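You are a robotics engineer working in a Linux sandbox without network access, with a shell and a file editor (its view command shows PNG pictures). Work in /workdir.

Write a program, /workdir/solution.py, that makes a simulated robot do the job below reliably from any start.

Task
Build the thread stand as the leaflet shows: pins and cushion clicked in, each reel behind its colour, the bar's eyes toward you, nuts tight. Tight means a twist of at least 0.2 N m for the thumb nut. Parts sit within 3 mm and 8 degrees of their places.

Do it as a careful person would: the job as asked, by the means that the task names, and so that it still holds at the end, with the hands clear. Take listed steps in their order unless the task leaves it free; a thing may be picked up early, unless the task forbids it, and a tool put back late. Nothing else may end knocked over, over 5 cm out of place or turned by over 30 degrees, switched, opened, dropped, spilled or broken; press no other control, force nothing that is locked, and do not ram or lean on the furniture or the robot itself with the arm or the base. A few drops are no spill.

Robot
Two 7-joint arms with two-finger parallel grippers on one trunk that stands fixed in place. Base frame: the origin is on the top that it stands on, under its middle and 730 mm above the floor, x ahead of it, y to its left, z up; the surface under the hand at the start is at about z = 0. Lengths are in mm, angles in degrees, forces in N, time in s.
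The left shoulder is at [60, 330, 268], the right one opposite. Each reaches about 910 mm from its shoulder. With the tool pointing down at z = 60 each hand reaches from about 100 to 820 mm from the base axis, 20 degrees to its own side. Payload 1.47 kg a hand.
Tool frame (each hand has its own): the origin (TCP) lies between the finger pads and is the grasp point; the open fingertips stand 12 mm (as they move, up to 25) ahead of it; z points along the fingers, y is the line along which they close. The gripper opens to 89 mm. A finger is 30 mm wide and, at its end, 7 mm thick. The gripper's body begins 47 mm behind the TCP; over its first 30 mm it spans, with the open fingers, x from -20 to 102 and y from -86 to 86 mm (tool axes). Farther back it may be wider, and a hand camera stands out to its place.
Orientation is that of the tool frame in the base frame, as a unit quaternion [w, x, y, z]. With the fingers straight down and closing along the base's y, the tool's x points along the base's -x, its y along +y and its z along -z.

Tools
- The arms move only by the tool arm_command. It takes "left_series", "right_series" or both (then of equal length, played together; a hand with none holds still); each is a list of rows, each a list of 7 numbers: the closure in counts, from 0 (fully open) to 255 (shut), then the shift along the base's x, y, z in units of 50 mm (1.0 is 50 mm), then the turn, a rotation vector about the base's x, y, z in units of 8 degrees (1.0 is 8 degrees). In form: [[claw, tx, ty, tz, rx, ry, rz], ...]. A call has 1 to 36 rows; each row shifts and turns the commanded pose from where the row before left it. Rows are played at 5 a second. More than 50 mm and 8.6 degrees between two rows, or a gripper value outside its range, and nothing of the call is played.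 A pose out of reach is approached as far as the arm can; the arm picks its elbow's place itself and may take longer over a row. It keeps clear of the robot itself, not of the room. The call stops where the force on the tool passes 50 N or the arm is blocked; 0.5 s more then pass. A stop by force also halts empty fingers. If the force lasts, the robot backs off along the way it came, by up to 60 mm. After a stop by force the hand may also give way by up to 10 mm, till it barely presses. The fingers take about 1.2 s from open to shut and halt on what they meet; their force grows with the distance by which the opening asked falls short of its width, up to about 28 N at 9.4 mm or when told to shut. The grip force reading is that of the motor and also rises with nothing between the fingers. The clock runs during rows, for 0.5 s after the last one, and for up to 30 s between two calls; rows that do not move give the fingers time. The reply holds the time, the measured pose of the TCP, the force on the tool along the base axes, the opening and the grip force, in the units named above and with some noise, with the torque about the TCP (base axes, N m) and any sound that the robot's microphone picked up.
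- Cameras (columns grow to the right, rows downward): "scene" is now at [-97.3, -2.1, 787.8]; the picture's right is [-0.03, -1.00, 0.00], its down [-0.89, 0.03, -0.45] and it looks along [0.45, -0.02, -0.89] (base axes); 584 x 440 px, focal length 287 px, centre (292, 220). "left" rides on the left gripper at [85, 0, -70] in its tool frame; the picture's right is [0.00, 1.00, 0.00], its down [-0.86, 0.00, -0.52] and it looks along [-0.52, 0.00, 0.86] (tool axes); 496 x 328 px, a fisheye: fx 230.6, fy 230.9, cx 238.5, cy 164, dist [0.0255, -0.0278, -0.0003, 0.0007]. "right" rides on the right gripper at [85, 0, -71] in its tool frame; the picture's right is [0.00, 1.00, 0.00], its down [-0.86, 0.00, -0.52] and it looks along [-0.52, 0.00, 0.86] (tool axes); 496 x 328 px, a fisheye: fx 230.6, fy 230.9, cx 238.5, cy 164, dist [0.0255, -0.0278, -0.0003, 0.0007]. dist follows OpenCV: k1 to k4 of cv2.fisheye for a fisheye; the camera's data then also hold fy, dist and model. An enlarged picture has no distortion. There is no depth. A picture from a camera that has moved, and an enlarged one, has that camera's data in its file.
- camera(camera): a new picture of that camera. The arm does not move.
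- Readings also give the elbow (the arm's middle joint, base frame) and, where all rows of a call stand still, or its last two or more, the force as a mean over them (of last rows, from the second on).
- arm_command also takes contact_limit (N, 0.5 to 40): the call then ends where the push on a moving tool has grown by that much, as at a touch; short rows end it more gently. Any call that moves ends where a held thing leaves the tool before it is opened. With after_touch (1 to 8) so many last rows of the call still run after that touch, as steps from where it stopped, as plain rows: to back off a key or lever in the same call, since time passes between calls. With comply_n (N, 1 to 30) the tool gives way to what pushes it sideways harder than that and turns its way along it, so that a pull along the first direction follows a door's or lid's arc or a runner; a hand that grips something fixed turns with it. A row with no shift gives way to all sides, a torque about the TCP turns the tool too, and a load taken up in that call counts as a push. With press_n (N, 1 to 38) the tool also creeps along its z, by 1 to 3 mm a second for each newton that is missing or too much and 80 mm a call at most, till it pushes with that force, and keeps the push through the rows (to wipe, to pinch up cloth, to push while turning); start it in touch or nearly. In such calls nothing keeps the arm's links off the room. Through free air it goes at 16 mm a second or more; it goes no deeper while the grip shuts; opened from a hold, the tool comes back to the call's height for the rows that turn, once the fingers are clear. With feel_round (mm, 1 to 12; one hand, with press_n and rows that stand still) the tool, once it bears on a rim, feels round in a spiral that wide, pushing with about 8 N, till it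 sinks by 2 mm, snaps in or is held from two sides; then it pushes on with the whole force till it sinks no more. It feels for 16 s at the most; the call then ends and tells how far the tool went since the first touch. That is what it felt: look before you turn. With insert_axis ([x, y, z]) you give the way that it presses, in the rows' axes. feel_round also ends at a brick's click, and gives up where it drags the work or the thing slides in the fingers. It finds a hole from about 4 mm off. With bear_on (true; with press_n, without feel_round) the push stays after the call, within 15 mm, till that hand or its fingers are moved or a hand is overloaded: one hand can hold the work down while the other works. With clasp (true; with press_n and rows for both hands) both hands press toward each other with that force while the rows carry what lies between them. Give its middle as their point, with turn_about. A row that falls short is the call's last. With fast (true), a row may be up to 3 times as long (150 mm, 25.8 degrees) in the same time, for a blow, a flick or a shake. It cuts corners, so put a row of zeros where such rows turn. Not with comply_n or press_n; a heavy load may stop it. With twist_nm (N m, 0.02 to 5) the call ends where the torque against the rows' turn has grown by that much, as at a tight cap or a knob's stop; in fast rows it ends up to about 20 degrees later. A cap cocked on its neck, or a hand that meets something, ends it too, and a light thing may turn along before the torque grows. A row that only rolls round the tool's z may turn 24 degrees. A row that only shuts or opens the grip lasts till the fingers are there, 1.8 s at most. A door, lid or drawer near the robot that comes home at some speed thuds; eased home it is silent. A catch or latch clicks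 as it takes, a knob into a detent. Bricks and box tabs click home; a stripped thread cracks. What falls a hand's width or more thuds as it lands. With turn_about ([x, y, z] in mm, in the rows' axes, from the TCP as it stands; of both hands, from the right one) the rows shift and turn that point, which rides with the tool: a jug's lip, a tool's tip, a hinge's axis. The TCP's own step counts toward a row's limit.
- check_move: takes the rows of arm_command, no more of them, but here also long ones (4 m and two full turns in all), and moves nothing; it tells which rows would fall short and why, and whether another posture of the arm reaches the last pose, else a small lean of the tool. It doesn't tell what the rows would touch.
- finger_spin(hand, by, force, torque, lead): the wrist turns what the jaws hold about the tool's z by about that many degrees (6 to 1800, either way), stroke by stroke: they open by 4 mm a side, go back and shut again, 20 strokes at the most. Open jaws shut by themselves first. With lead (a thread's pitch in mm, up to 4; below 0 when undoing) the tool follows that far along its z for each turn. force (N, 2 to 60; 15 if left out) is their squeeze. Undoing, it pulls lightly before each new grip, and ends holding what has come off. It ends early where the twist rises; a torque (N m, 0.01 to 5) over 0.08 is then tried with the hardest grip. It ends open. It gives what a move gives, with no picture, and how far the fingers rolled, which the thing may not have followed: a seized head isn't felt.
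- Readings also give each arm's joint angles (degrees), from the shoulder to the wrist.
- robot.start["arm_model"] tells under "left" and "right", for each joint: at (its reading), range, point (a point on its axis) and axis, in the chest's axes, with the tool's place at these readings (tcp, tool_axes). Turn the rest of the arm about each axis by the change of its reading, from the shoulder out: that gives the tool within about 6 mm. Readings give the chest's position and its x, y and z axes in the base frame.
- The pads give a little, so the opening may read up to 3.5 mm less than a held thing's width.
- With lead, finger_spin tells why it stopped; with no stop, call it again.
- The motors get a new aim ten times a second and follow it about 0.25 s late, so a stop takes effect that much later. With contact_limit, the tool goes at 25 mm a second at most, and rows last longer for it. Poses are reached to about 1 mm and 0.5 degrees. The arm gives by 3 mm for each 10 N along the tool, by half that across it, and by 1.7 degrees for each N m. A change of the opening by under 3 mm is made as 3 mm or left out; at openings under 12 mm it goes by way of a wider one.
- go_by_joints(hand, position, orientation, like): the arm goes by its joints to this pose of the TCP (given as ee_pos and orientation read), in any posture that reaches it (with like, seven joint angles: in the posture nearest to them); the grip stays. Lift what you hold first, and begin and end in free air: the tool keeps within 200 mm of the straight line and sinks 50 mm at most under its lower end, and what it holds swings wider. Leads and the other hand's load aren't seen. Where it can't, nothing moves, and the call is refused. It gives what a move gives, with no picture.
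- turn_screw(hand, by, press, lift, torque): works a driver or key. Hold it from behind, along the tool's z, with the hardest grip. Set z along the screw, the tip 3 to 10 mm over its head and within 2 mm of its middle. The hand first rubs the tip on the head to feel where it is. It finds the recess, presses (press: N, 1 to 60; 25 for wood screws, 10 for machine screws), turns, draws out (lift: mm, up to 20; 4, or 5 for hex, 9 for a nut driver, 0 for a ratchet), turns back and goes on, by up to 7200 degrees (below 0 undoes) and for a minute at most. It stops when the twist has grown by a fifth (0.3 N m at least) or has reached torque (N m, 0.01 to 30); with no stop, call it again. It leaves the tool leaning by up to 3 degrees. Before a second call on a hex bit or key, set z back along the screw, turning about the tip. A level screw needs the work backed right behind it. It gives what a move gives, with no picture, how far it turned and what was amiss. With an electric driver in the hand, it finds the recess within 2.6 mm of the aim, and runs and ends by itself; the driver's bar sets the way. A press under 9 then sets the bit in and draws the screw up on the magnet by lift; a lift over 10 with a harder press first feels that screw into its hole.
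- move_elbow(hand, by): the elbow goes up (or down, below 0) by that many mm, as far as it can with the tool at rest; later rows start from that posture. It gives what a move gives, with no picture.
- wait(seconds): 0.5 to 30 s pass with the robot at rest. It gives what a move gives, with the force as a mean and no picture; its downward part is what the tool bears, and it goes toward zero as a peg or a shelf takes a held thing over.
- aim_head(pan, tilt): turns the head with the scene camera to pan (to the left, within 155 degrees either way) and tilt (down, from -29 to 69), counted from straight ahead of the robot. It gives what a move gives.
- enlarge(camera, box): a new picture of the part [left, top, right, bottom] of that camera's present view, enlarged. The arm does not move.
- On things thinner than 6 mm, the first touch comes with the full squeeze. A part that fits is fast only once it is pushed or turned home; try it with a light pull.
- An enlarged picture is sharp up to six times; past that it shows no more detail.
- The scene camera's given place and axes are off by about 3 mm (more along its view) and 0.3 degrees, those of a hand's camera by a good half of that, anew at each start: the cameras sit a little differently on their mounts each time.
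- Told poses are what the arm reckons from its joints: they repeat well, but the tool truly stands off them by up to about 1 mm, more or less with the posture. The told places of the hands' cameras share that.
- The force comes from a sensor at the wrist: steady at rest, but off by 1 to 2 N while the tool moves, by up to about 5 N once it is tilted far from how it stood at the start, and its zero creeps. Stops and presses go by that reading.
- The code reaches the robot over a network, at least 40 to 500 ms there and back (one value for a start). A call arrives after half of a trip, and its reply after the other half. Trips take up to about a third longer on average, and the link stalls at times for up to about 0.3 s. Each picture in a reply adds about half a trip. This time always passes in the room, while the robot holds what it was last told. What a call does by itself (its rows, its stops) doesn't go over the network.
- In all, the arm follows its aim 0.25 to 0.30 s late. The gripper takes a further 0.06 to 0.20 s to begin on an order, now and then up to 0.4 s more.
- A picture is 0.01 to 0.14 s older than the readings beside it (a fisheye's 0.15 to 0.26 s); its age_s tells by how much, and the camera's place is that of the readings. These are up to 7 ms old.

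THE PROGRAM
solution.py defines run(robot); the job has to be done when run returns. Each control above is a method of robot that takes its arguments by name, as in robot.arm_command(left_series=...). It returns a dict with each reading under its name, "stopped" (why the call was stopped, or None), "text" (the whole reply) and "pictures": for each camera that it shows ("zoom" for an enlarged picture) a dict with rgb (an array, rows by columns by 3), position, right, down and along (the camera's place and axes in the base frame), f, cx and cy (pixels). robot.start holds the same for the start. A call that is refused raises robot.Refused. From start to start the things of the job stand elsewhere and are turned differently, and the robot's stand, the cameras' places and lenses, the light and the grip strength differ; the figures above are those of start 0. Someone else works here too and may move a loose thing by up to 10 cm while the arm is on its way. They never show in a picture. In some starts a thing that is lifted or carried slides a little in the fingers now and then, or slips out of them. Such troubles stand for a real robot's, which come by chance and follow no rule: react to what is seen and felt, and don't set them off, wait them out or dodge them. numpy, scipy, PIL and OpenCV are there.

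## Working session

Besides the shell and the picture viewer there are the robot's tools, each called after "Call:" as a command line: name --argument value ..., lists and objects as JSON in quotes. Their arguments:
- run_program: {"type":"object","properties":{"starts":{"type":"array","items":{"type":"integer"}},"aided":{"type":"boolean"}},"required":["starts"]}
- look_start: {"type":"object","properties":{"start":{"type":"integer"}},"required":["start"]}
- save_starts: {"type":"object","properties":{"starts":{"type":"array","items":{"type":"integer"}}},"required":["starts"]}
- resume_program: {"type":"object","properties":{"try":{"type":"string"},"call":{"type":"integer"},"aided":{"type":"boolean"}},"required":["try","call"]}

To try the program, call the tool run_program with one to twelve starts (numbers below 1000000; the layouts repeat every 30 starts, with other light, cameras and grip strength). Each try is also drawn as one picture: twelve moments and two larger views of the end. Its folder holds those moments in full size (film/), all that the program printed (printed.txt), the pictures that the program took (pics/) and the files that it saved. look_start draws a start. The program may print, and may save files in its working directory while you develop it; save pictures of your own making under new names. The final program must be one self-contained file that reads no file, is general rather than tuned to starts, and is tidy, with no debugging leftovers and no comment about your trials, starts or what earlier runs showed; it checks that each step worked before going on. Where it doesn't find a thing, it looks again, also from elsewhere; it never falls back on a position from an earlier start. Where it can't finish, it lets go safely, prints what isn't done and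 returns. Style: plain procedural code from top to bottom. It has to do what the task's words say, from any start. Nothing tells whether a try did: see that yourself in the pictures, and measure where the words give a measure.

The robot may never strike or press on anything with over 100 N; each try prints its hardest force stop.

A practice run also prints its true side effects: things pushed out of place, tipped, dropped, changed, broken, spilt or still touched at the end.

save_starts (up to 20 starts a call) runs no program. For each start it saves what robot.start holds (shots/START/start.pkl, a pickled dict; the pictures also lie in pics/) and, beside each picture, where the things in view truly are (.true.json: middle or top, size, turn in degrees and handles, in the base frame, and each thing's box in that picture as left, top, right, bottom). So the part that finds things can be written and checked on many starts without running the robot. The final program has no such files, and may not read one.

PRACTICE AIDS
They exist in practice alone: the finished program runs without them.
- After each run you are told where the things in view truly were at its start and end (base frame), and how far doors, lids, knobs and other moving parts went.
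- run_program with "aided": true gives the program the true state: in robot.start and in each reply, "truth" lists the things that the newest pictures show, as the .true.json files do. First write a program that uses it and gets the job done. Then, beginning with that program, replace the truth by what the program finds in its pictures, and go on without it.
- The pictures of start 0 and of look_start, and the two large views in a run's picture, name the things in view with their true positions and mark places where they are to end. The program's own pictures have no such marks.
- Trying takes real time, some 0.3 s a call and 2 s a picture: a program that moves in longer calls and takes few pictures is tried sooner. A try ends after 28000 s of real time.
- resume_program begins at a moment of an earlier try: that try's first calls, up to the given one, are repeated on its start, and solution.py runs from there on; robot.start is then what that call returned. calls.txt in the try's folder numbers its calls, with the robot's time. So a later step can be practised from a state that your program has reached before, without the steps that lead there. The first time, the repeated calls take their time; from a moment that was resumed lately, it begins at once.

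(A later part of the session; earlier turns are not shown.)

```bash
cd /workdir; cat src/c_move.py src/d_see.py
```

```text
# ---------------------------------------------------------------- moving

def call(control, **arguments):
    reply = getattr(state['robot'], control)(**arguments)
    if 'left_ee_pos' in reply:
        state['reading'] = reply
        state['clicked'] |= any(sound in str(reply.get('heard')) for sound in ('snap', 'click'))
    return reply


def tool_pose(hand):
    w, x, y, z = state['reading'][hand + '_orientation']
    return np.array(state['reading'][hand + '_ee_pos'], float), Rotation.from_quat([x, y, z, w]).as_matrix()


def finger_gap(hand):
    return state['reading'][hand + '_finger_gap']


def closure(gap):
    return float(np.interp(gap, [0, 6, 12, 22.4, 36.7, 54, 72, 88.7], [255, 235, 220, 190, 150, 100, 50, 0]))


def from_shoulder(hand, place):
    return np.subtract(place[:2], [60, 330 * SIDE[hand]])


def wrist_strain(hand, place, yaw):
    """About how far the last joint stands from the middle of its range at this pose."""
    return abs(wrap(SIDE[hand] * (yaw - heading(from_shoulder(hand, place))) + 172))


def posture(hand, place, rot):
    """About the joint angles of this pose when the elbow is up."""
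    way = from_shoulder(hand, place - WRIST * rot[:, 2])
    reach, forearm = np.linalg.norm(way), spin(heading(way) * UP) @ spin([0, 105, 0])
    twist, bend, roll = Rotation.from_matrix(forearm.T @ rot @ spin(180 * UP)).as_euler('ZYZ', degrees=True)
    return np.array([heading(way), 0.19 * reach - 89, 0, 184 - 0.17 * reach, twist, bend, roll]) * np.resize([-SIDE[hand], 1], 7)


def take_aim(hand):
    """Go on from where the tool is, after it was stopped or has moved by itself."""
    place, rot = tool_pose(hand)
    yaw = heading(rot[:, 1]) - 90
    aims[hand].update(place=place, rot=rot, yaw=yaw, lean=float(np.degrees(np.arctan2(rot[2, 0], -rot[2, 2]))))


def rows_to(hand, place, yaw=None, lean=None, step=40.0, count=None):
    """The rows of a straight move from the hand's aim; the aim moves on to its end."""
    aim = aims[hand]
    start = np.array([*aim['place'], aim['yaw'], aim['lean']])
    way = np.array([*place, aim['yaw'] if yaw is None else yaw, aim['lean'] if lean is None else lean]) - start
    way[3] = wrap(way[3])
    askew = turn_between(tool_rot(*start[3:]), aim['rot'])
    count = count or int(max(np.linalg.norm(way[:3]) / step, (np.hypot(*way[3:]) + np.linalg.norm(askew)) / 7)) + 1
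    rows = []
    for k in range(1, count + 1):
        pose = start + way * k / count
        rot = spin(askew * (1 - k / count)) @ tool_rot(*pose[3:])
        rows.append([aim['claw']] + (way[:3] / count / 50).tolist() + (turn_between(aim['rot'], rot) / 8).tolist())
        aim.update(place=pose[:3], rot=rot, yaw=pose[3], lean=pose[4])
    return rows


def still(hand, count):
    return [[aims[hand]['claw'], 0, 0, 0, 0, 0, 0]] * count


def play(series, **options):
    """Play rows on one hand or both, and let the tools come to rest. True if they got to their aims."""
    length = max(len(rows) for rows in series.values()) + 2
    series = {hand: rows + still(hand, length - len(rows)) for hand, rows in series.items()}
    for first in range(0, length, 36):
        stopped = call('arm_command', **{hand + '_series': rows[first:first + 36] for hand, rows in series.items()},
                       **options)['stopped']
        if stopped:
            break
    arrived = not stopped
    for hand in series:
        place, rot = tool_pose(hand)
        astray = np.linalg.norm(place - aims[hand]['place']) > 10 or np.linalg.norm(turn_between(rot, aims[hand]['rot'])) > 5
        if stopped or astray:
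            take_aim(hand)
            arrived = False
    return arrived


def move(hand, place, yaw=None, lean=None, step=40.0, **options):
    return play({hand: rows_to(hand, place, yaw, lean, step)}, **options)


def swing(hand, place, yaw, lean=0.0):
    """Go through free air by the joints, which keeps the elbow up and off the side wall."""
    rot = tool_rot(yaw, lean)
    try:
        call('go_by_joints', hand=hand, position=[float(v) for v in place], like=posture(hand, place, rot).tolist(),
             orientation=np.roll(Rotation.from_matrix(rot).as_quat(), 1).tolist())
    except state['robot'].Refused:
        return False
    take_aim(hand)
    return np.linalg.norm(aims[hand]['place'] - place) < 5 and abs(wrap(aims[hand]['yaw'] - yaw)) < 3


def rise(hand, height):
    place = aims[hand]['place']
    return place[2] > height - 5 or move(hand, [*place[:2], height])


def travel(hand, place, yaw, lean=0.0, height=TRAVEL):
    """Up, across (if need be by way of the resting place) and down till a touch; a short way is gone at the height of its end."""
    if np.linalg.norm((place - aims[hand]['place'])[:2]) < 20 and abs(wrap(yaw - aims[hand]['yaw'])) < 15:
        return rise(hand, place[2]) and move(hand, place, yaw, lean, contact_limit=8)
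    above = np.array([*place[:2], max(height, place[2])])
    return (rise(hand, height)
            and (swing(hand, above, yaw, lean) or swing(hand, rest_place(hand), 90 * SIDE[hand]) and swing(hand, above, yaw, lean))
            and (place[2] >= height or move(hand, place, yaw, lean, contact_limit=8)))


def settle(hand):
    """Take out what the tool stands off its aim."""
    for _ in range(2):
        place, rot = tool_pose(hand)
        miss = aims[hand]['place'] - place
        turn = turn_between(rot, aims[hand]['rot'])
        if np.linalg.norm(miss[:2]) < 0.7 and np.abs(turn).max() < 0.3:
            return
        row = [aims[hand]['claw']] + (0.8 * miss / 50).tolist() + (0.8 * turn / 8).tolist()
        call('arm_command', **{hand + '_series': [row] + still(hand, 2)})


def set_gap(gap, *hands):
    for hand in hands:
        aims[hand]['claw'] = closure(gap)
    call('arm_command', **{hand + '_series': still(hand, 3) for hand in hands})


def rest_place(hand, out=0):
    return np.array([330, (365 + out) * SIDE[hand], 230.0])


def park(*hands, out=0):
    """Take the hands aside, out of the scene camera's view of the work; farther out, they leave all room to the other."""
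    return all([travel(hand, rest_place(hand, out), 90 * SIDE[hand]) for hand in hands
                if np.linalg.norm(aims[hand]['place'] - rest_place(hand, out)) > 5])


def unfold_arms():
    """Bring both arms aside: the left elbow passes low under the wall cabinet, the right keeps off the side wall."""
    elbow = state['reading']['left_elbow']
    if elbow[0] > 130 and elbow[2] > 450:
        call('move_elbow', hand='left', by=440 - elbow[2])
        take_aim('left')
    move('left', [*aims['left']['place'][:2], min(aims['left']['place'][2], 240)], step=25)
    move('left', rest_place('left'), step=25)
    return all(swing(hand, rest_place(hand), 90 * SIDE[hand]) for hand in SIDE)


# ---------------------------------------------------------------- seeing

def note_cameras():
    """Keep each camera's lens and where it sits: the scene camera in the room, the others on their tools."""
    state['cameras'] = {}
    for name, raw in state['reading']['pictures'].items():
        place, rot = tool_pose(name) if name in SIDE else (np.zeros(3), LEVEL)
        state['cameras'][name] = {
            'eye': (raw['position'] - place) @ rot, 'axes': rot.T @ np.array([raw['right'], raw['down'], raw['along']]).T,
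            'f': raw['f'], 'centre': np.array([raw['cx'], raw['cy']]), 'size': np.array(raw['rgb'].shape[1::-1]),
            'error': np.zeros(6)}


def corrected(pic, error):
    """The picture with its camera shifted and turned in its own axes."""
    return dict(pic, eye=pic['eye'] + pic['axes'] @ error[:3], axes=pic['axes'] @ spin(error[3:]))


def look(name, points, margin):
    """An enlarged picture that holds these points and the margin round them, as far as the camera sees them."""
    camera = state['cameras'][name]
    place, rot = tool_pose(name) if name in SIDE else (np.zeros(3), LEVEL)
    seen = ((np.atleast_2d(points) - place) @ rot - camera['eye']) @ camera['axes']
    seen = (seen[:, None] + margin * np.array([[1, 0, 0], [-1, 0, 0], [0, 1, 0], [0, -1, 0]])).reshape(-1, 3)
    off = np.hypot(seen[:, 0], seen[:, 1]) + 1e-9
    scale = np.arctan2(off, seen[:, 2]) / off if name in SIDE else 1 / seen[:, 2]
    pixels = camera['centre'] + camera['f'] * seen[:, :2] * scale[:, None]
    low, high = np.clip(pixels.min(0), 0, camera['size'] - 30), np.clip(pixels.max(0), 30, camera['size'])
    raw = call('enlarge', camera=name, box=[int(v) for v in (*low, *high)])['pictures']['zoom']
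    return corrected({'rgb': raw['rgb'].astype(np.float32), 'eye': place + rot @ camera['eye'], 'axes': rot @ camera['axes'],
                      'f': raw['f'], 'centre': np.array([raw['cx'], raw['cy']], float), 'fields': {},
                      'fingers': (place, rot, finger_gap(name)) if name in SIDE else None}, camera['error'])


def project(pic, points):
    seen = (points - pic['eye']) @ pic['axes']
    return pic['centre'] + pic['f'] * seen[..., :2] / np.maximum(seen[..., 2:], 1.0)


def in_view(pic, pixels):
    return ((pixels > 3) & (pixels < np.array(pic['rgb'].shape[1::-1]) - 3)).all(-1)


def open_outline(pic, kind, place, rot):
    """A thing's outline without what the fingers of the camera's own hand hide or touch."""
    points, tangents = outline(kind, place, rot, pic['eye'])
    seen = np.ones(len(points), bool)
    if pic['fingers']:
        tcp, axes, gap = pic['fingers']
        eye, ends = (pic['eye'] - tcp) @ axes, (points - tcp) @ axes
        for x in (15, 5, -5, -15):
            share = np.minimum((eye[0] - x) / np.maximum(eye[0] - ends[:, 0], 1e-3), 1)
            across, y, z = (eye + share[:, None] * (ends - eye)).T
            out = np.abs(y) - gap / 2
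            seen &= ((across > 15.5) | (z > TIP) | (out < np.interp(z, [-30, -19, -18], [10, 3, -0.5]))
                     | (out > np.interp(z, [-40, -16, 6, 7], [45, 13, 13, 7])))
    return (points[seen], tangents[seen]) if seen.sum() > 5 else (points, tangents)


def sample(image, pixels):
    """The image's values at these pixels, zero outside it."""
    grid = (pixels.astype(np.float32) - 0.5).reshape(-1, pixels.shape[-2], 2)
    return cv2.remap(image, grid, None, cv2.INTER_LINEAR).reshape(pixels.shape[:-1] + image.shape[2:])


def gradients(pic, blur):
    """The colour structure tensor: xx, yy and xy."""
    smooth = cv2.GaussianBlur(np.log(pic['rgb'] + 15), (0, 0), blur)
    gx, gy = cv2.Sobel(smooth, -1, 1, 0), cv2.Sobel(smooth, -1, 0, 1)
    return (gx * gx).sum(2), (gy * gy).sum(2), (gx * gy).sum(2)


def edge_response(pic, blur, pixels, normals):
    """How clearly the picture shows edges with these normals at these pixels: 1 at best, below 0 across them."""
    if blur not in pic['fields']:
        xx, yy, xy = gradients(pic, blur)
        noise = 3 * np.percentile(xx + yy, 35) + (0.06 / blur) ** 2
        around = 0.35 * (xx + yy) + 0.65 * cv2.GaussianBlur(xx + yy, (0, 0), 2.0 * blur) + noise
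        pic['fields'][blur] = (np.dstack([xx - yy, 2 * xy]) / (1.6 * around[..., None])).astype(np.float32)
    field, (nx, ny) = sample(pic['fields'][blur], pixels), normals.T
    return field[..., 0] * (nx * nx - ny * ny) + field[..., 1] * 2 * nx * ny


def edge_pixels(pic, points, tangents):
    """The pixels of edge points, and the normals of the edges there."""
    pixels = project(pic, points)
    along = project(pic, points + 0.1 * tangents) - pixels
    return pixels, along[:, ::-1] * [1, -1] / (np.linalg.norm(along, axis=1, keepdims=True) + 1e-9)


def edge_matches(pic, kind, place, rot, reach):
    """The thing's edge points in its own frame; for each, the best edge within reach, its normal and a weight."""
    points, tangents = open_outline(pic, kind, place, rot)
    pixels, normals = edge_pixels(pic, points, tangents)
    steps = np.arange(-reach, reach + 0.1, 0.25)[:, None]
    response = np.maximum(edge_response(pic, 1.0, pixels + steps[..., None] * normals, normals), 1e-3)
    best = (response * (1 - 0.5 * (steps / reach) ** 2)).argmax(0)
    mass = (np.abs(steps - steps[best, 0]) <= 1.25) * response ** 2
    weight = 2 * np.clip(response[best, np.arange(len(best))] - 0.15, 0, 0.5) * in_view(pic, pixels)
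    return (points - place) @ rot, pixels + ((mass * steps).sum(0) / mass.sum(0))[:, None] * normals, normals, weight


def edge_misfit(pic, place, rot, matches):
    points, pixels, normals, weight = matches
    return weight * ((project(pic, place + points @ rot.T) - pixels) * normals).sum(1)


def all_round(found, normals):
    """The mean of the responses along an outline, lowered where its edges of one direction show less than the rest."""
    weights = (normals @ np.array([[1, 0.707, 0, -0.707], [0, 0.707, 1, 0.707]])) ** 6 + 0.02
    return 0.4 * found.mean(-1) + 0.6 * (found @ weights / weights.sum(0)).min(-1)


def likeness(pic, kind, place, rot):
    """The share of a thing's outline that the picture shows; much of it may be hidden only if it is large or held."""
    pixels, normals = edge_pixels(pic, *open_outline(pic, kind, place, rot))
    shown = in_view(pic, pixels)
    if not shown.any():
        return 0.0
    found = np.clip(edge_response(pic, 1.0, pixels, normals) / 0.8, -0.3, 1)[shown]
    partly = pic.get('holding') or 'wire' in SHAPES[kind]
    needed = min(150, (0.33 if partly else 0.8) * len(outline(kind, place, rot, pic['eye'])[0]))
    return float((found.mean() if partly else all_round(found, normals[shown])) * min(1, len(found) / needed))


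def fit(pic, kind, place, rot, slack, frame=LEVEL, reaches=(4, 3, 2, 2)):
    """Pull a thing's pose onto the edges; slack is how far it may be off along and about the axes of frame."""
    def moved(change):
        return place + frame @ (change * slack)[:3], spin(frame @ (change * slack)[3:]) @ rot

    def misfit(change):
        off = edge_misfit(pic, *moved(change), matches)
        return np.concatenate([off / (1 + (off / (0.15 * reach)) ** 2) ** 0.25, change])

    change = np.zeros(6)
    for reach in reaches:
        matches = edge_matches(pic, kind, *moved(change), reach)
        change = least_squares(misfit, change, max_nfev=10).x
    place, rot = moved(change)
    return {'kind': kind, 'place': place, 'rot': rot, 'score': likeness(pic, kind, place, rot)}


def best_of(fits):
    return max(fits, key=lambda thing: thing['score'], default={'score': 0})


def scan(pic, kind, rot, places, step):
    """The rough likeness of a thing at each of some places that lie close together, a step apart."""
    middle = places.mean(0)
    points, tangents = open_outline(pic, kind, middle, rot)
    thinned = slice(None, None, max(1, len(points) // (200 if 'wire' in SHAPES[kind] else 70)))
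    points, tangents = points[thinned], tangents[thinned]
    blur = max(1.0, round(0.5 * step * pic['f'] / np.linalg.norm(middle - pic['eye'])))
    normals = edge_pixels(pic, points, tangents)[1]
    found = np.clip(edge_response(pic, blur, project(pic, places[:, None] + (points - middle)), normals), -0.3, 0.8)
    return found.mean(1) if pic.get('holding') or 'wire' in SHAPES[kind] else all_round(found, normals)


def search(pic, kind, poses, low, high, step, count):
    """The likeliest poses of a thing, one for each spot, in a patch of the table; poses are (height, rotation)."""
    grid = np.stack(np.meshgrid(np.arange(low[0], high[0], step), np.arange(low[1], high[1], step), [0.0]), -1)[:, :, 0]
    busy = (notable(pic, grid + poses[0][0] * UP) > 0.1) | (kind == 'base')
    scores, which = np.zeros(busy.shape, np.float32), np.zeros(busy.shape, int)
    tiles = np.where(busy, ((grid - [*low, 0]) // 90) @ [1, 100, 0], -1)
    for tile in np.unique(tiles[busy]):
        cells = tiles == tile
        found = np.array([scan(pic, kind, rot, grid[cells] + height * UP, step) for height, rot in poses])
        scores[cells], which[cells] = found.max(0), found.argmax(0)
    peaks = np.argwhere((scores >= cv2.dilate(scores, np.ones((7, 7)))) & (scores > 0.1))
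    peaks = sorted(map(tuple, peaks), key=lambda cell: -scores[cell])[:count]
    return [(grid[cell] + poses[which[cell]][0] * UP, poses[which[cell]][1]) for cell in peaks]


def search_by_marks(pic, kind, height, mark, row, apart):
    """The likeliest level poses of a thing that has a row of round marks, from pairs of them so many apart."""
    spots = [place for place, _ in search(pic, mark, [(height + row[0][2], LEVEL)], *TABLE, 1.5, 30)]
    poses = []
    for a in spots:
        for b in spots:
            if abs(np.linalg.norm(b - a) - (row[apart][0] - row[0][0])) < 6:
                rot = spin(heading(b - a) * UP)
                poses += [((a + b - rot @ pair) / 2, rot) for pair in row[:-apart] + row[apart:]]
    return sorted(poses, key=lambda pose: -scan(pic, kind, pose[1], pose[0][None], 3)[0])[:6]


def notable(pic, points):
    """Near 1 within 12 mm of an edge, else near 0."""
    xx, yy, _ = gradients(pic, 1.0)
    marked = xx + yy > 12 * np.percentile(xx + yy, 35)
    width = int(24 * pic['f'] / np.linalg.norm(points.reshape(-1, 3).mean(0) - pic['eye'])) | 1
    return sample(cv2.dilate(marked.astype(np.float32), np.ones((width, width))), project(pic, points))


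def change_from(earlier, pic):
    """A picture of what has changed since an earlier one of the same view."""
    ratio = (pic['rgb'] + 15) / (earlier['rgb'] + 15)
    return dict(pic, rgb=115 * ratio / np.median(ratio, axis=(0, 1)) - 15, fields={}, now=pic, earlier=earlier)


def changed_patches(change, known):
    """The middle and the heading of each part-sized patch in a picture of changes, outside the outlines of these things."""
    marked = (np.abs(np.log((change['rgb'] + 15) / 115)).max(2) > 0.25).astype(np.uint8)
    for thing in known:
        hull = cv2.convexHull(project(change, surface(thing['kind'], thing['place'], thing['rot'])).astype(np.int32))
        cv2.fillConvexPoly(marked, hull, 0)
        cv2.polylines(marked, [hull], True, 0, 9)
    count, labels = cv2.connectedComponents(cv2.dilate(cv2.erode(marked, np.ones((3, 3))), np.ones((7, 7))))
    patches = []
    for label in range(1, count):
        pixels = np.argwhere(labels == label)[:, ::-1] + 0.5
        rays = np.column_stack([(pixels - change['centre']) / change['f'], np.ones(len(pixels))]) @ change['axes'].T
        depths = (14 - change['eye'][2]) / rays[:, 2:]
        points = change['eye'] + depths * rays
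        if 120 < np.sum((depths / change['f']) ** 2) < 5000:
            patches.append((points.mean(0), heading(np.linalg.eigh(np.cov(points.T))[1][:, 2])))
    return patches


def tint(pic, points):
    """The colour at these points whatever the brightness: red against green, and yellow against blue."""
    red, green, blue = np.log(np.median(sample(pic['rgb'], project(pic, points)), axis=0) + 15)
    return np.array([red - green, (red + green) / 2 - blue])


def bareness(pic, place):
    """Near 1 where a small thing is ringed by one even colour, and lower amid clutter."""
    circle = ring(21 * pic['f'] / np.linalg.norm(place - pic['eye']), (*project(pic, place), 0), 3)[:, :2]
    colours = np.log(sample(cv2.GaussianBlur(pic['rgb'], (0, 0), 1.5), circle) + 15)
    change = colours - np.median(colours, axis=0)
    return float(np.mean(np.exp(-(change.mean(1) / 0.25) ** 2 - (change.std(1) / 0.046) ** 2)))


def skin_tint(pic, thing):
    shape = SHAPES[thing['kind']]
    points = ring(shape['skin'][0], (0, 0, shape['skin'][1]))[:, :3]
    if 'profile' in shape:
        seen = unhidden(shape, points, (pic['eye'] - thing['place']) @ thing['rot'])
        points = points[seen] if seen.any() else points
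    return tint(pic.get('now', pic), thing['place'] + points @ thing['rot'].T)
```

```bash
cd /workdir; cat src/e_base.py src/f_find.py
```

```text
# ---------------------------------------------------------------- the base

def table_pictures():
    """The table in three enlargements of the scene camera, with the hands aside."""
    park(*SIDE)
    return [look('scene', [(x, y + dy, 0) for x in (110, 580) for dy in (-220, 220)], 0) for y in (340, 0, -340)]


def find_base(pics):
    """Find the base anywhere on the table by its row of dots. True if it was found."""
    best = best_of(fit(pic, 'base', place, rot, [3, 3, 0.3, 0, 0, 3])
                   for pic in pics for place, rot in search_by_marks(pic, 'base', 0, 'dot', DOTS, 2))
    if best['score'] > 0.35:
        state['base'] = best['place'], best['rot']
    return best['score'] > 0.35


def base_in(pic, slack):
    """The best fit of the base in a picture, about where it was last seen."""
    place, rot = state['base']
    guesses = [(place, rot)] + search(pic, 'base', [(0, rot)], place[:2] - 18, place[:2] + 18, 1.5, 2)
    return best_of(fit(pic, 'base', *guess, slack, reaches=(8, 5, 3, 2)) for guess in guesses)


def free_room(pics):
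    """A grid on the table, and how far each of its points is from the edges that things other than the base make."""
    grid = np.stack(np.meshgrid(np.arange(0.0, 600, 2), np.arange(-500.0, 500, 2), [0.0]), -1)[:, :, 0]
    taken = np.zeros(grid.shape[:2], bool)
    for pic in pics:
        xx, yy, _ = gradients(pic, 1.0)
        edges = (xx + yy > 0.5).astype(np.uint8)
        hull = cv2.convexHull(project(pic, on_base(np.vstack([CORNERS, CORNERS * [1, 1, 0]]))).astype(np.int32))
        cv2.fillConvexPoly(edges, hull, 0)
        cv2.polylines(edges, [hull], True, 0, 30)
        for foot in on_base(POST_FEET):
            cv2.line(edges, *project(pic, foot + [[0, 0, 0], [0, 0, 115]]).astype(int).tolist(), 0, 30)
        taken |= sample(edges, project(pic, grid)) > 0
    taken[grid[..., 0] < 160] = False
    return grid, 2 * cv2.distanceTransform((~taken).astype(np.uint8), cv2.DIST_L2, 5)


def turning_spot(pics):
    """A spot near the robot where the base has room to turn, and far enough from both shoulders for the arms."""
    grid, room = free_room(pics)
    cramped = np.maximum(FOLDED + 125 - np.hypot(grid[..., 0] - 60, 330 - np.abs(grid[..., 1])), 0)
    merit = np.minimum(room, 170) - 0.1 * np.linalg.norm(grid - [240, 0, 0], axis=2) - 0.7 * cramped
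    merit[(grid[..., 0] < 240) | (np.linalg.norm(grid - state['base'][0], axis=2) > 160)] = -1000
    return grid[np.unravel_index(merit.argmax(), merit.shape)]


def slide_base(spot, angle):
    """Take the base by its posts with both hands, slide it to the spot and turn it there.

    The fingers close across the base, and the farther hand leans back to keep its forearm off the wall cabinet.
    """
    place, rot = state['base']
    posts = dict(zip(SIDE, sorted((POST_FEET + 76 * UP) @ rot.T, key=lambda post: -(spin(angle / 2 * UP) @ post)[1])))
    near, far = sorted(SIDE, key=lambda hand: (spin(angle / 2 * UP) @ posts[hand])[0])
    yaw = heading(posts[near] - posts[far])
    set_gap(45, *SIDE)
    if (all(travel(hand, place + posts[hand] + 75 * UP, yaw, 15.0 * (hand == far)) for hand in (near, far))
            and play({hand: rows_to(hand, place + posts[hand]) for hand in SIDE}, contact_limit=6)):
        set_gap(0, *SIDE)
        if all(9 < finger_gap(hand) < 16 for hand in SIDE):
            count = int(np.linalg.norm(spot - place) / 8) + 1
            series = {hand: rows_to(hand, spot + posts[hand], count=count) for hand in SIDE}
            for share in np.linspace(0, angle, int(abs(angle) / 4) + 2)[1:]:
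                for hand in SIDE:
                    series[hand] += rows_to(hand, spot + spin(share * UP) @ posts[hand], yaw + share, count=1)
            play(series)
        set_gap(45, *SIDE)
    play({hand: rows_to(hand, [*aims[hand]['place'][:2], TRAVEL]) for hand in SIDE})
    park(far, near)


def face_base():
    """Turn the base on the table till its dots face the robot, a quarter turn at a time. True if they do."""
    for _ in range(7):
        pics = table_pictures()
        if not find_base(pics):
            continue
        angle = wrap(-heading(state['base'][1][:, 1]))
        if abs(angle) < 10:
            return True
        slide_base(turning_spot(pics), angle if abs(angle) < 100 else angle - np.sign(angle) * 90)
    return False


def learn_mount(name, pics, leeway, base_leeway):
    """Fit how a camera sits on its mount, together with the base's pose, to its pictures. True if they agree."""
    place, rot = state['base']
    views = [(pic, base_in(pic, [5, 5, 3, 0.5, 0.5, 1])) for pic in pics]
    views = [(pic, edge_matches(pic, 'base', found['place'], found['rot'], 2)) for pic, found in views if found['score'] > 0.45]

    def base_pose(values):
        return np.array([*(place[:2] + values[6:8]), 0]), spin(values[8] * UP) @ rot

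    def misfit(values):
        return np.concatenate([edge_misfit(corrected(pic, values[:6]), *base_pose(values), matches)
                               for pic, matches in views] + [values / [*leeway, *base_leeway]])

    values = least_squares(misfit, least_squares(misfit, np.zeros(9)).x, loss='soft_l1').x
    if len(views) < 0.7 * len(pics) or np.abs(misfit(values)).mean() > 1 or np.abs(values[:6] / leeway).max() > 5:
        return False
    state['cameras'][name]['error'] = state['cameras'][name]['error'] + values[:6]
    state['base'] = base_pose(values)
    return True


def centre_on_fingers(hand):
    """Shift a hand's camera sideways so that the shut fingers show where they are."""
    set_gap(0, hand)
    place, rot = tool_pose(hand)
    pic = dict(look(hand, place + 5 * rot[:, 2], 35), fingers=None)
    found = best_of(fit(pic, 'fingers', place + y * rot[:, 1], rot, [0, 2, 0, 0, 0, 0], rot, (6, 3, 2)) for y in range(-2, 3))
    if found['score'] > 0.4:
        state['cameras'][hand]['error'][0] -= (found['place'] - place) @ rot[:, 1]


def calibrate(name):
    """Calibrate a camera on the base: a hand's with the hand turned several ways, the scene camera after those."""
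    if name == 'scene':
        return learn_mount(name, [look(name, on_base(CORNERS), 60)], [3, 3, 6, 0.3, 0.3, 0.3], [0.1, 0.1, 0.05])
    pics = []
    for x, y, z, yaw in ((0, 10, 200, 10), (0, -25, 85, 0), (-20, -45, 185, 90), (0, -90, 185, 180), (20, -45, 185, 250)):
        if travel(name, on_base((-SIDE[name] * x, y, z)), SIDE[name] * yaw + heading(state['base'][1][:, 1]), 0, 185):
            pics.append(look(name, on_base(np.vstack([DOTS[1:5], HOLES[1:5]])), 25))
    park(name)
    if len(pics) < 4 or not learn_mount(name, pics, [2, 2, 2, 0.2, 0.2, 0.2], [30, 30, 5]):
        return False
    centre_on_fingers(name)
    return True


def prepare_base():
    """Step 1: the base stands with its dots toward the robot, and the cameras agree on where it is."""
    waiting = ['left', 'right', 'scene']
    for _ in range(4):
        if not face_base():
            return False
        while waiting and calibrate(waiting[0]):
            waiting.pop(0)
        if not waiting:
            pic = look('scene', on_base(DOTS), 15)
            for seat, dot in zip([seat for seat in seats if seat['kind'] == 'reel'], DOTS):
                seat['tint'] = tint(pic, on_base(ring(3, dot)[:, :3]))
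            return True
    return False


# ---------------------------------------------------------------- finding the parts

def upright(thing):
    return thing['rot'][2, 2] > 0.97


def fallen_poses(kind, floor, step):
    """The heights and rotations of a part whose lowest point is at this height, at tilts a step apart."""
    poses = []
    for tilt in range(0, 181, step):
        depth = -surface(kind, np.zeros(3), spin([0, tilt, 0]))[:, 2].min()
        yaws = np.linspace(0, 360, int(2.2 * PARTS[kind]['half'] * np.sin(np.radians(tilt))) + 1, endpoint=False)
        poses += [(floor + depth, spin(yaw * UP) @ spin([0, tilt, 0])) for yaw in yaws]
    return poses


def fit_resting(pic, kind, place, rot, doubt, reaches=(8, 5, 3, 2)):
    """Fit a part that rests on something; doubt is how much its height and, unless it stands, its tilt may be off."""
    free = kind == 'bar' or abs(rot[2, 2]) < 0.999
    thing = fit(pic, kind, place, rot, [3, 3, doubt, doubt * free, doubt * free, 5 * free], reaches=reaches)
    sight = pic['eye'] - thing['place']
    return dict(thing, tint=skin_tint(pic, thing), sight=sight / np.linalg.norm(sight))


def fit_near(pic, thing):
    """The best fit of a part in a close picture, about as it was last seen; the bar and a fallen part also end for end."""
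    kind, place = thing['kind'], thing['place']
    turns = (-2, 0, 2) if kind == 'bar' else (0,) if upright(thing) else (-14, -7, 0, 7, 14)
    poses = [(place[2], spin(turn * UP) @ thing['rot']) for turn in turns]
    guesses = search(pic, kind, poses, place[:2] - 20, place[:2] + 20, 1, 3) + [(place, thing['rot'])]
    if len(turns) > 1:
        guesses += [(place, spin(180 * UP) @ rot) for place, rot in guesses]
    return best_of(fit_resting(pic, kind, *guess, 3) for guess in guesses)


def fit_lying_pin(pic, thing):
    """The best fit of a lying pin, whose outline is faint: finely, at the heights and slopes that look alike from where it was seen."""
    sight, axis = thing['sight'], thing['rot'][:, 2]
    across = np.cross(sight, axis) / np.linalg.norm(np.cross(sight, axis))
    rots = [spin(turn * UP) @ spin(slope * across) @ thing['rot'] for slope in range(0, 360, 10) for turn in (-3, -1.5, 0, 1.5, 3)]
    fits = []
    for height in range(4, 35, 5):
        middle = thing['place'] + (height - thing['place'][2]) / sight[2] * sight
        poses = [(height, rot) for rot in rots if abs(rot[2, 2]) * PARTS['pin']['half'] < min(height, 22)]
        fits += [fit_resting(pic, 'pin', *guess, 3, (4, 3, 2)) for guess in search(pic, 'pin', poses, middle[:2] - 13, middle[:2] + 13, 0.6, 4)]
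    return best_of(filter(coloured, fits))


def fit_any_way(pic, thing):
    """The best fit of a part in a close picture; unless it plainly stands as it seemed to, it may rest in any way."""
    kind, place = thing['kind'], thing['place']
    if kind == 'pin':
        return fit_near(pic, thing) if upright(thing) else fit_lying_pin(pic, thing)
    found = fit_near(pic, thing)
    if found['score'] > (0.6 if upright(thing) and not thing['doubtful'] else 0.8) or kind == 'bar':
        return found
    others = [fit_resting(pic, kind, *guess, 3) for floor in (0, 6, 13, 19)
              for guess in search(pic, kind, fallen_poses(kind, floor, 15), place[:2] - 22, place[:2] + 22, 1.5, 3)]
    return best_of([found] + [other for other in others if other['score'] > 0.45])


def open_seats(kind):
    return [seat for seat in seats if seat['kind'] == kind and not seat['done']]


def seated():
    return [{'kind': seat['kind'], 'place': on_base(seat['at']), 'rot': state['base'][1]} for seat in seats if seat['done']]


def unlike(thing, seat):
    return np.linalg.norm(thing['tint'] - seat['tint'])


def coloured(find):
    """Whether a find has the colour of its kind; a reel seen end-on does not show it."""
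    kind, (red, yellow) = find['kind'], find['tint']
    if kind == 'reel':
        return abs(find['sight'] @ find['rot'][:, 2]) < 0.965 and any(unlike(find, seat) < 0.65 for seat in open_seats(kind))
    steel = -0.25 < red < 0.45 and yellow < 0.55
    return {'pin': steel, 'thimble': steel, 'cushion': red > 0.45 > yellow - 0.2 or not upright(find), 'nut': yellow > 0.65}.get(kind, True)


def loose(find):
    """Whether a find is neither in a seat nor, if it is small, a fixture of the base."""
    taken = [(seat['at'], 11 + 8 * (seat['kind'] in ('reel', 'cushion'))) for seat in seats if seat['done'] or seat['tried']]
    if find['kind'] in ('pin', 'thimble', 'nut'):
        taken += [(PEG_FOOT + 7 * UP, 11)] + [(foot + height * UP, 11) for foot in POST_FEET for height in range(5, 111, 15)]
    return all(np.linalg.norm(np.cross(on_base(at) - find['place'], find['sight'])) > room for at, room in taken)


def merit_of(pic, find):
    """A find's likeness, less something where a close look found nothing, and where it shows less now than it did.

    A fallen part and the thimble, which mirrors the table, show only faintly: they count more near the other parts.
    """
    kind, place, rot = find['kind'], find['place'], find['rot']
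    missed = sum(np.linalg.norm((place - spot)[:2]) < 20 for spot in state['missed'])
    merit = find['score'] - 0.2 * missed - 0.04 * (not upright(find))
    astray = min((np.linalg.norm((place - spot)[:2]) for spot in state['spots']), default=0)
    remote = np.clip(0.002 * (astray - 115), 0, 0.25)
    if 'earlier' in pic:
        return merit - remote + 0.3 - max(0, likeness(pic['earlier'], kind, place, rot) - likeness(pic['now'], kind, place, rot))
    return merit - remote + 0.35 * (bareness(pic, place) - 0.6) if kind == 'thimble' or not upright(find) else merit


def rough_poses(pic, kind, pose_sets, count):
    """Poses worth fitting: the bar's by its holes; in a picture of changes, one for each patch that no known part explains."""
    if kind == 'bar':
        return [guess for height in (20, 7) for guess in search_by_marks(pic, 'bar', height, 'hole', BAR_HOLES, 1)]
    if 'earlier' not in pic:
        return [guess for poses in pose_sets for guess in search(pic, kind, poses, *TABLE, 2, count)]
    patches = changed_patches(pic, state['first things'] + things + seated())
    if kind == 'pin':
        return [(middle, spin(angle * UP) @ spin([0, tilt, 0])) for middle, angle in patches for tilt in (-90, 90)]
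    return [guess for middle, _ in patches for guess in search(pic, kind, *pose_sets, middle[:2] - 14, middle[:2] + 14, 2, 1)]


def find_parts(pics, kind, pose_sets, least):
    """Add the likeliest parts of a kind to the loose things, as many as are missing."""
    wanted = len(open_seats(kind)) - sum(thing['kind'] == kind for thing in things)
    finds = []
    for pic in pics if wanted else []:
        fits = [fit_resting(pic, kind, *guess, 0, (4, 3, 2)) for guess in rough_poses(pic, kind, pose_sets, wanted + 4)]
        finds += [dict(find, merit=merit_of(pic, find), doubtful=kind in state['touched']) for find in fits if coloured(find) and loose(find)]
    for find in sorted(finds, key=lambda find: -find['merit']):
        if wanted and find['merit'] > least and all(np.linalg.norm((find['place'] - thing['place'])[:2]) > 18 for thing in things):
            things.append(find)
            wanted -= 1
            if find['score'] > 0.6 and kind != 'thimble':
                state['spots'].append(find['place'])


def survey(seat):
    """Look over the table from the head and both hands for the loose parts; for this seat's, also fallen or half hidden."""
    wide = table_pictures()
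    if not find_base(wide):
        return False
    sides = [look(hand, [(x, SIDE[hand] * y, 20) for x in (170, 490) for y in (200, 440)], 0) for hand in SIDE]
    tiles = [look('scene', [(x + dx, y + dy, 20) for dx in (-135, 135) for dy in (-130, 130)], 0)
             for x in (220, 445) for y in (390, 195, 0, -195, -390)]
    things.clear()
    find_parts(wide + sides, 'bar', [], 0.4)
    standing = {kind: [(FALLS[kind]['standing'], LEVEL)] for kind in ('reel', 'cushion', 'nut', 'pin', 'thimble')}
    for kind, poses in standing.items():
        find_parts(sides + tiles, kind, [poses], 0.6 if kind == 'thimble' else 0.5)
    state.setdefault('first tiles', tiles)
    state.setdefault('first things', [dict(thing) for thing in things])
    kind = seat['kind']
    if kind in FALLS and kind in state['touched']:
        find_parts(list(map(change_from, state['first tiles'], tiles)), kind, [fallen_poses(kind, 6, 30)], 0.2)
    if kind in FALLS and part_for(seat) is None:
        find_parts(sides + tiles, kind, [standing[kind], fallen_poses(kind, 2, 90)], 0.36)
    return True


def part_in(seat, camera):
    """The part as a camera shows it in its seat, home or not yet, or None."""
    kind, place = seat['kind'], on_base(seat['at'])
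    half = PARTS[kind]['half']
    ends = on_base(POST_FEET + 95 * UP) if kind == 'bar' else [place - half * UP, place + half * UP]
    pic = look(camera, ends, 30)
    found = best_of(fit(pic, kind, place + height * UP, state['base'][1], [1, 1, 2, 0, 0, 0.5 * (kind == 'bar')], reaches=(8, 5, 3, 2))
                    for height in (0, 4, 8))
    return dict(found, doubtful=False) if found['score'] > 0.4 and np.linalg.norm((found['place'] - place)[:2]) < 3 else None


def part_for(seat):
    """The loose part that belongs in a seat: a reel by its colour, else the nearest that stands and was seen clearly."""
    parts = [thing for thing in things if thing['kind'] == seat['kind']]
    if seat['kind'] != 'reel':
        return max(parts, key=lambda thing: (upright(thing), thing['merit'] > 0.56, -thing['place'][0]), default=None)
    free = open_seats('reel')
    costs = np.reshape([unlike(thing, other) ** 2 for thing in parts for other in free], (len(parts), len(free)))
    for k, n in zip(*linear_sum_assignment(costs)):
        if free[n] is seat and all(unlike(parts[k], seat) < unlike(parts[k], other) + 0.17 for other in seats if 'tint' in other):
            return parts[k]
    return None
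```

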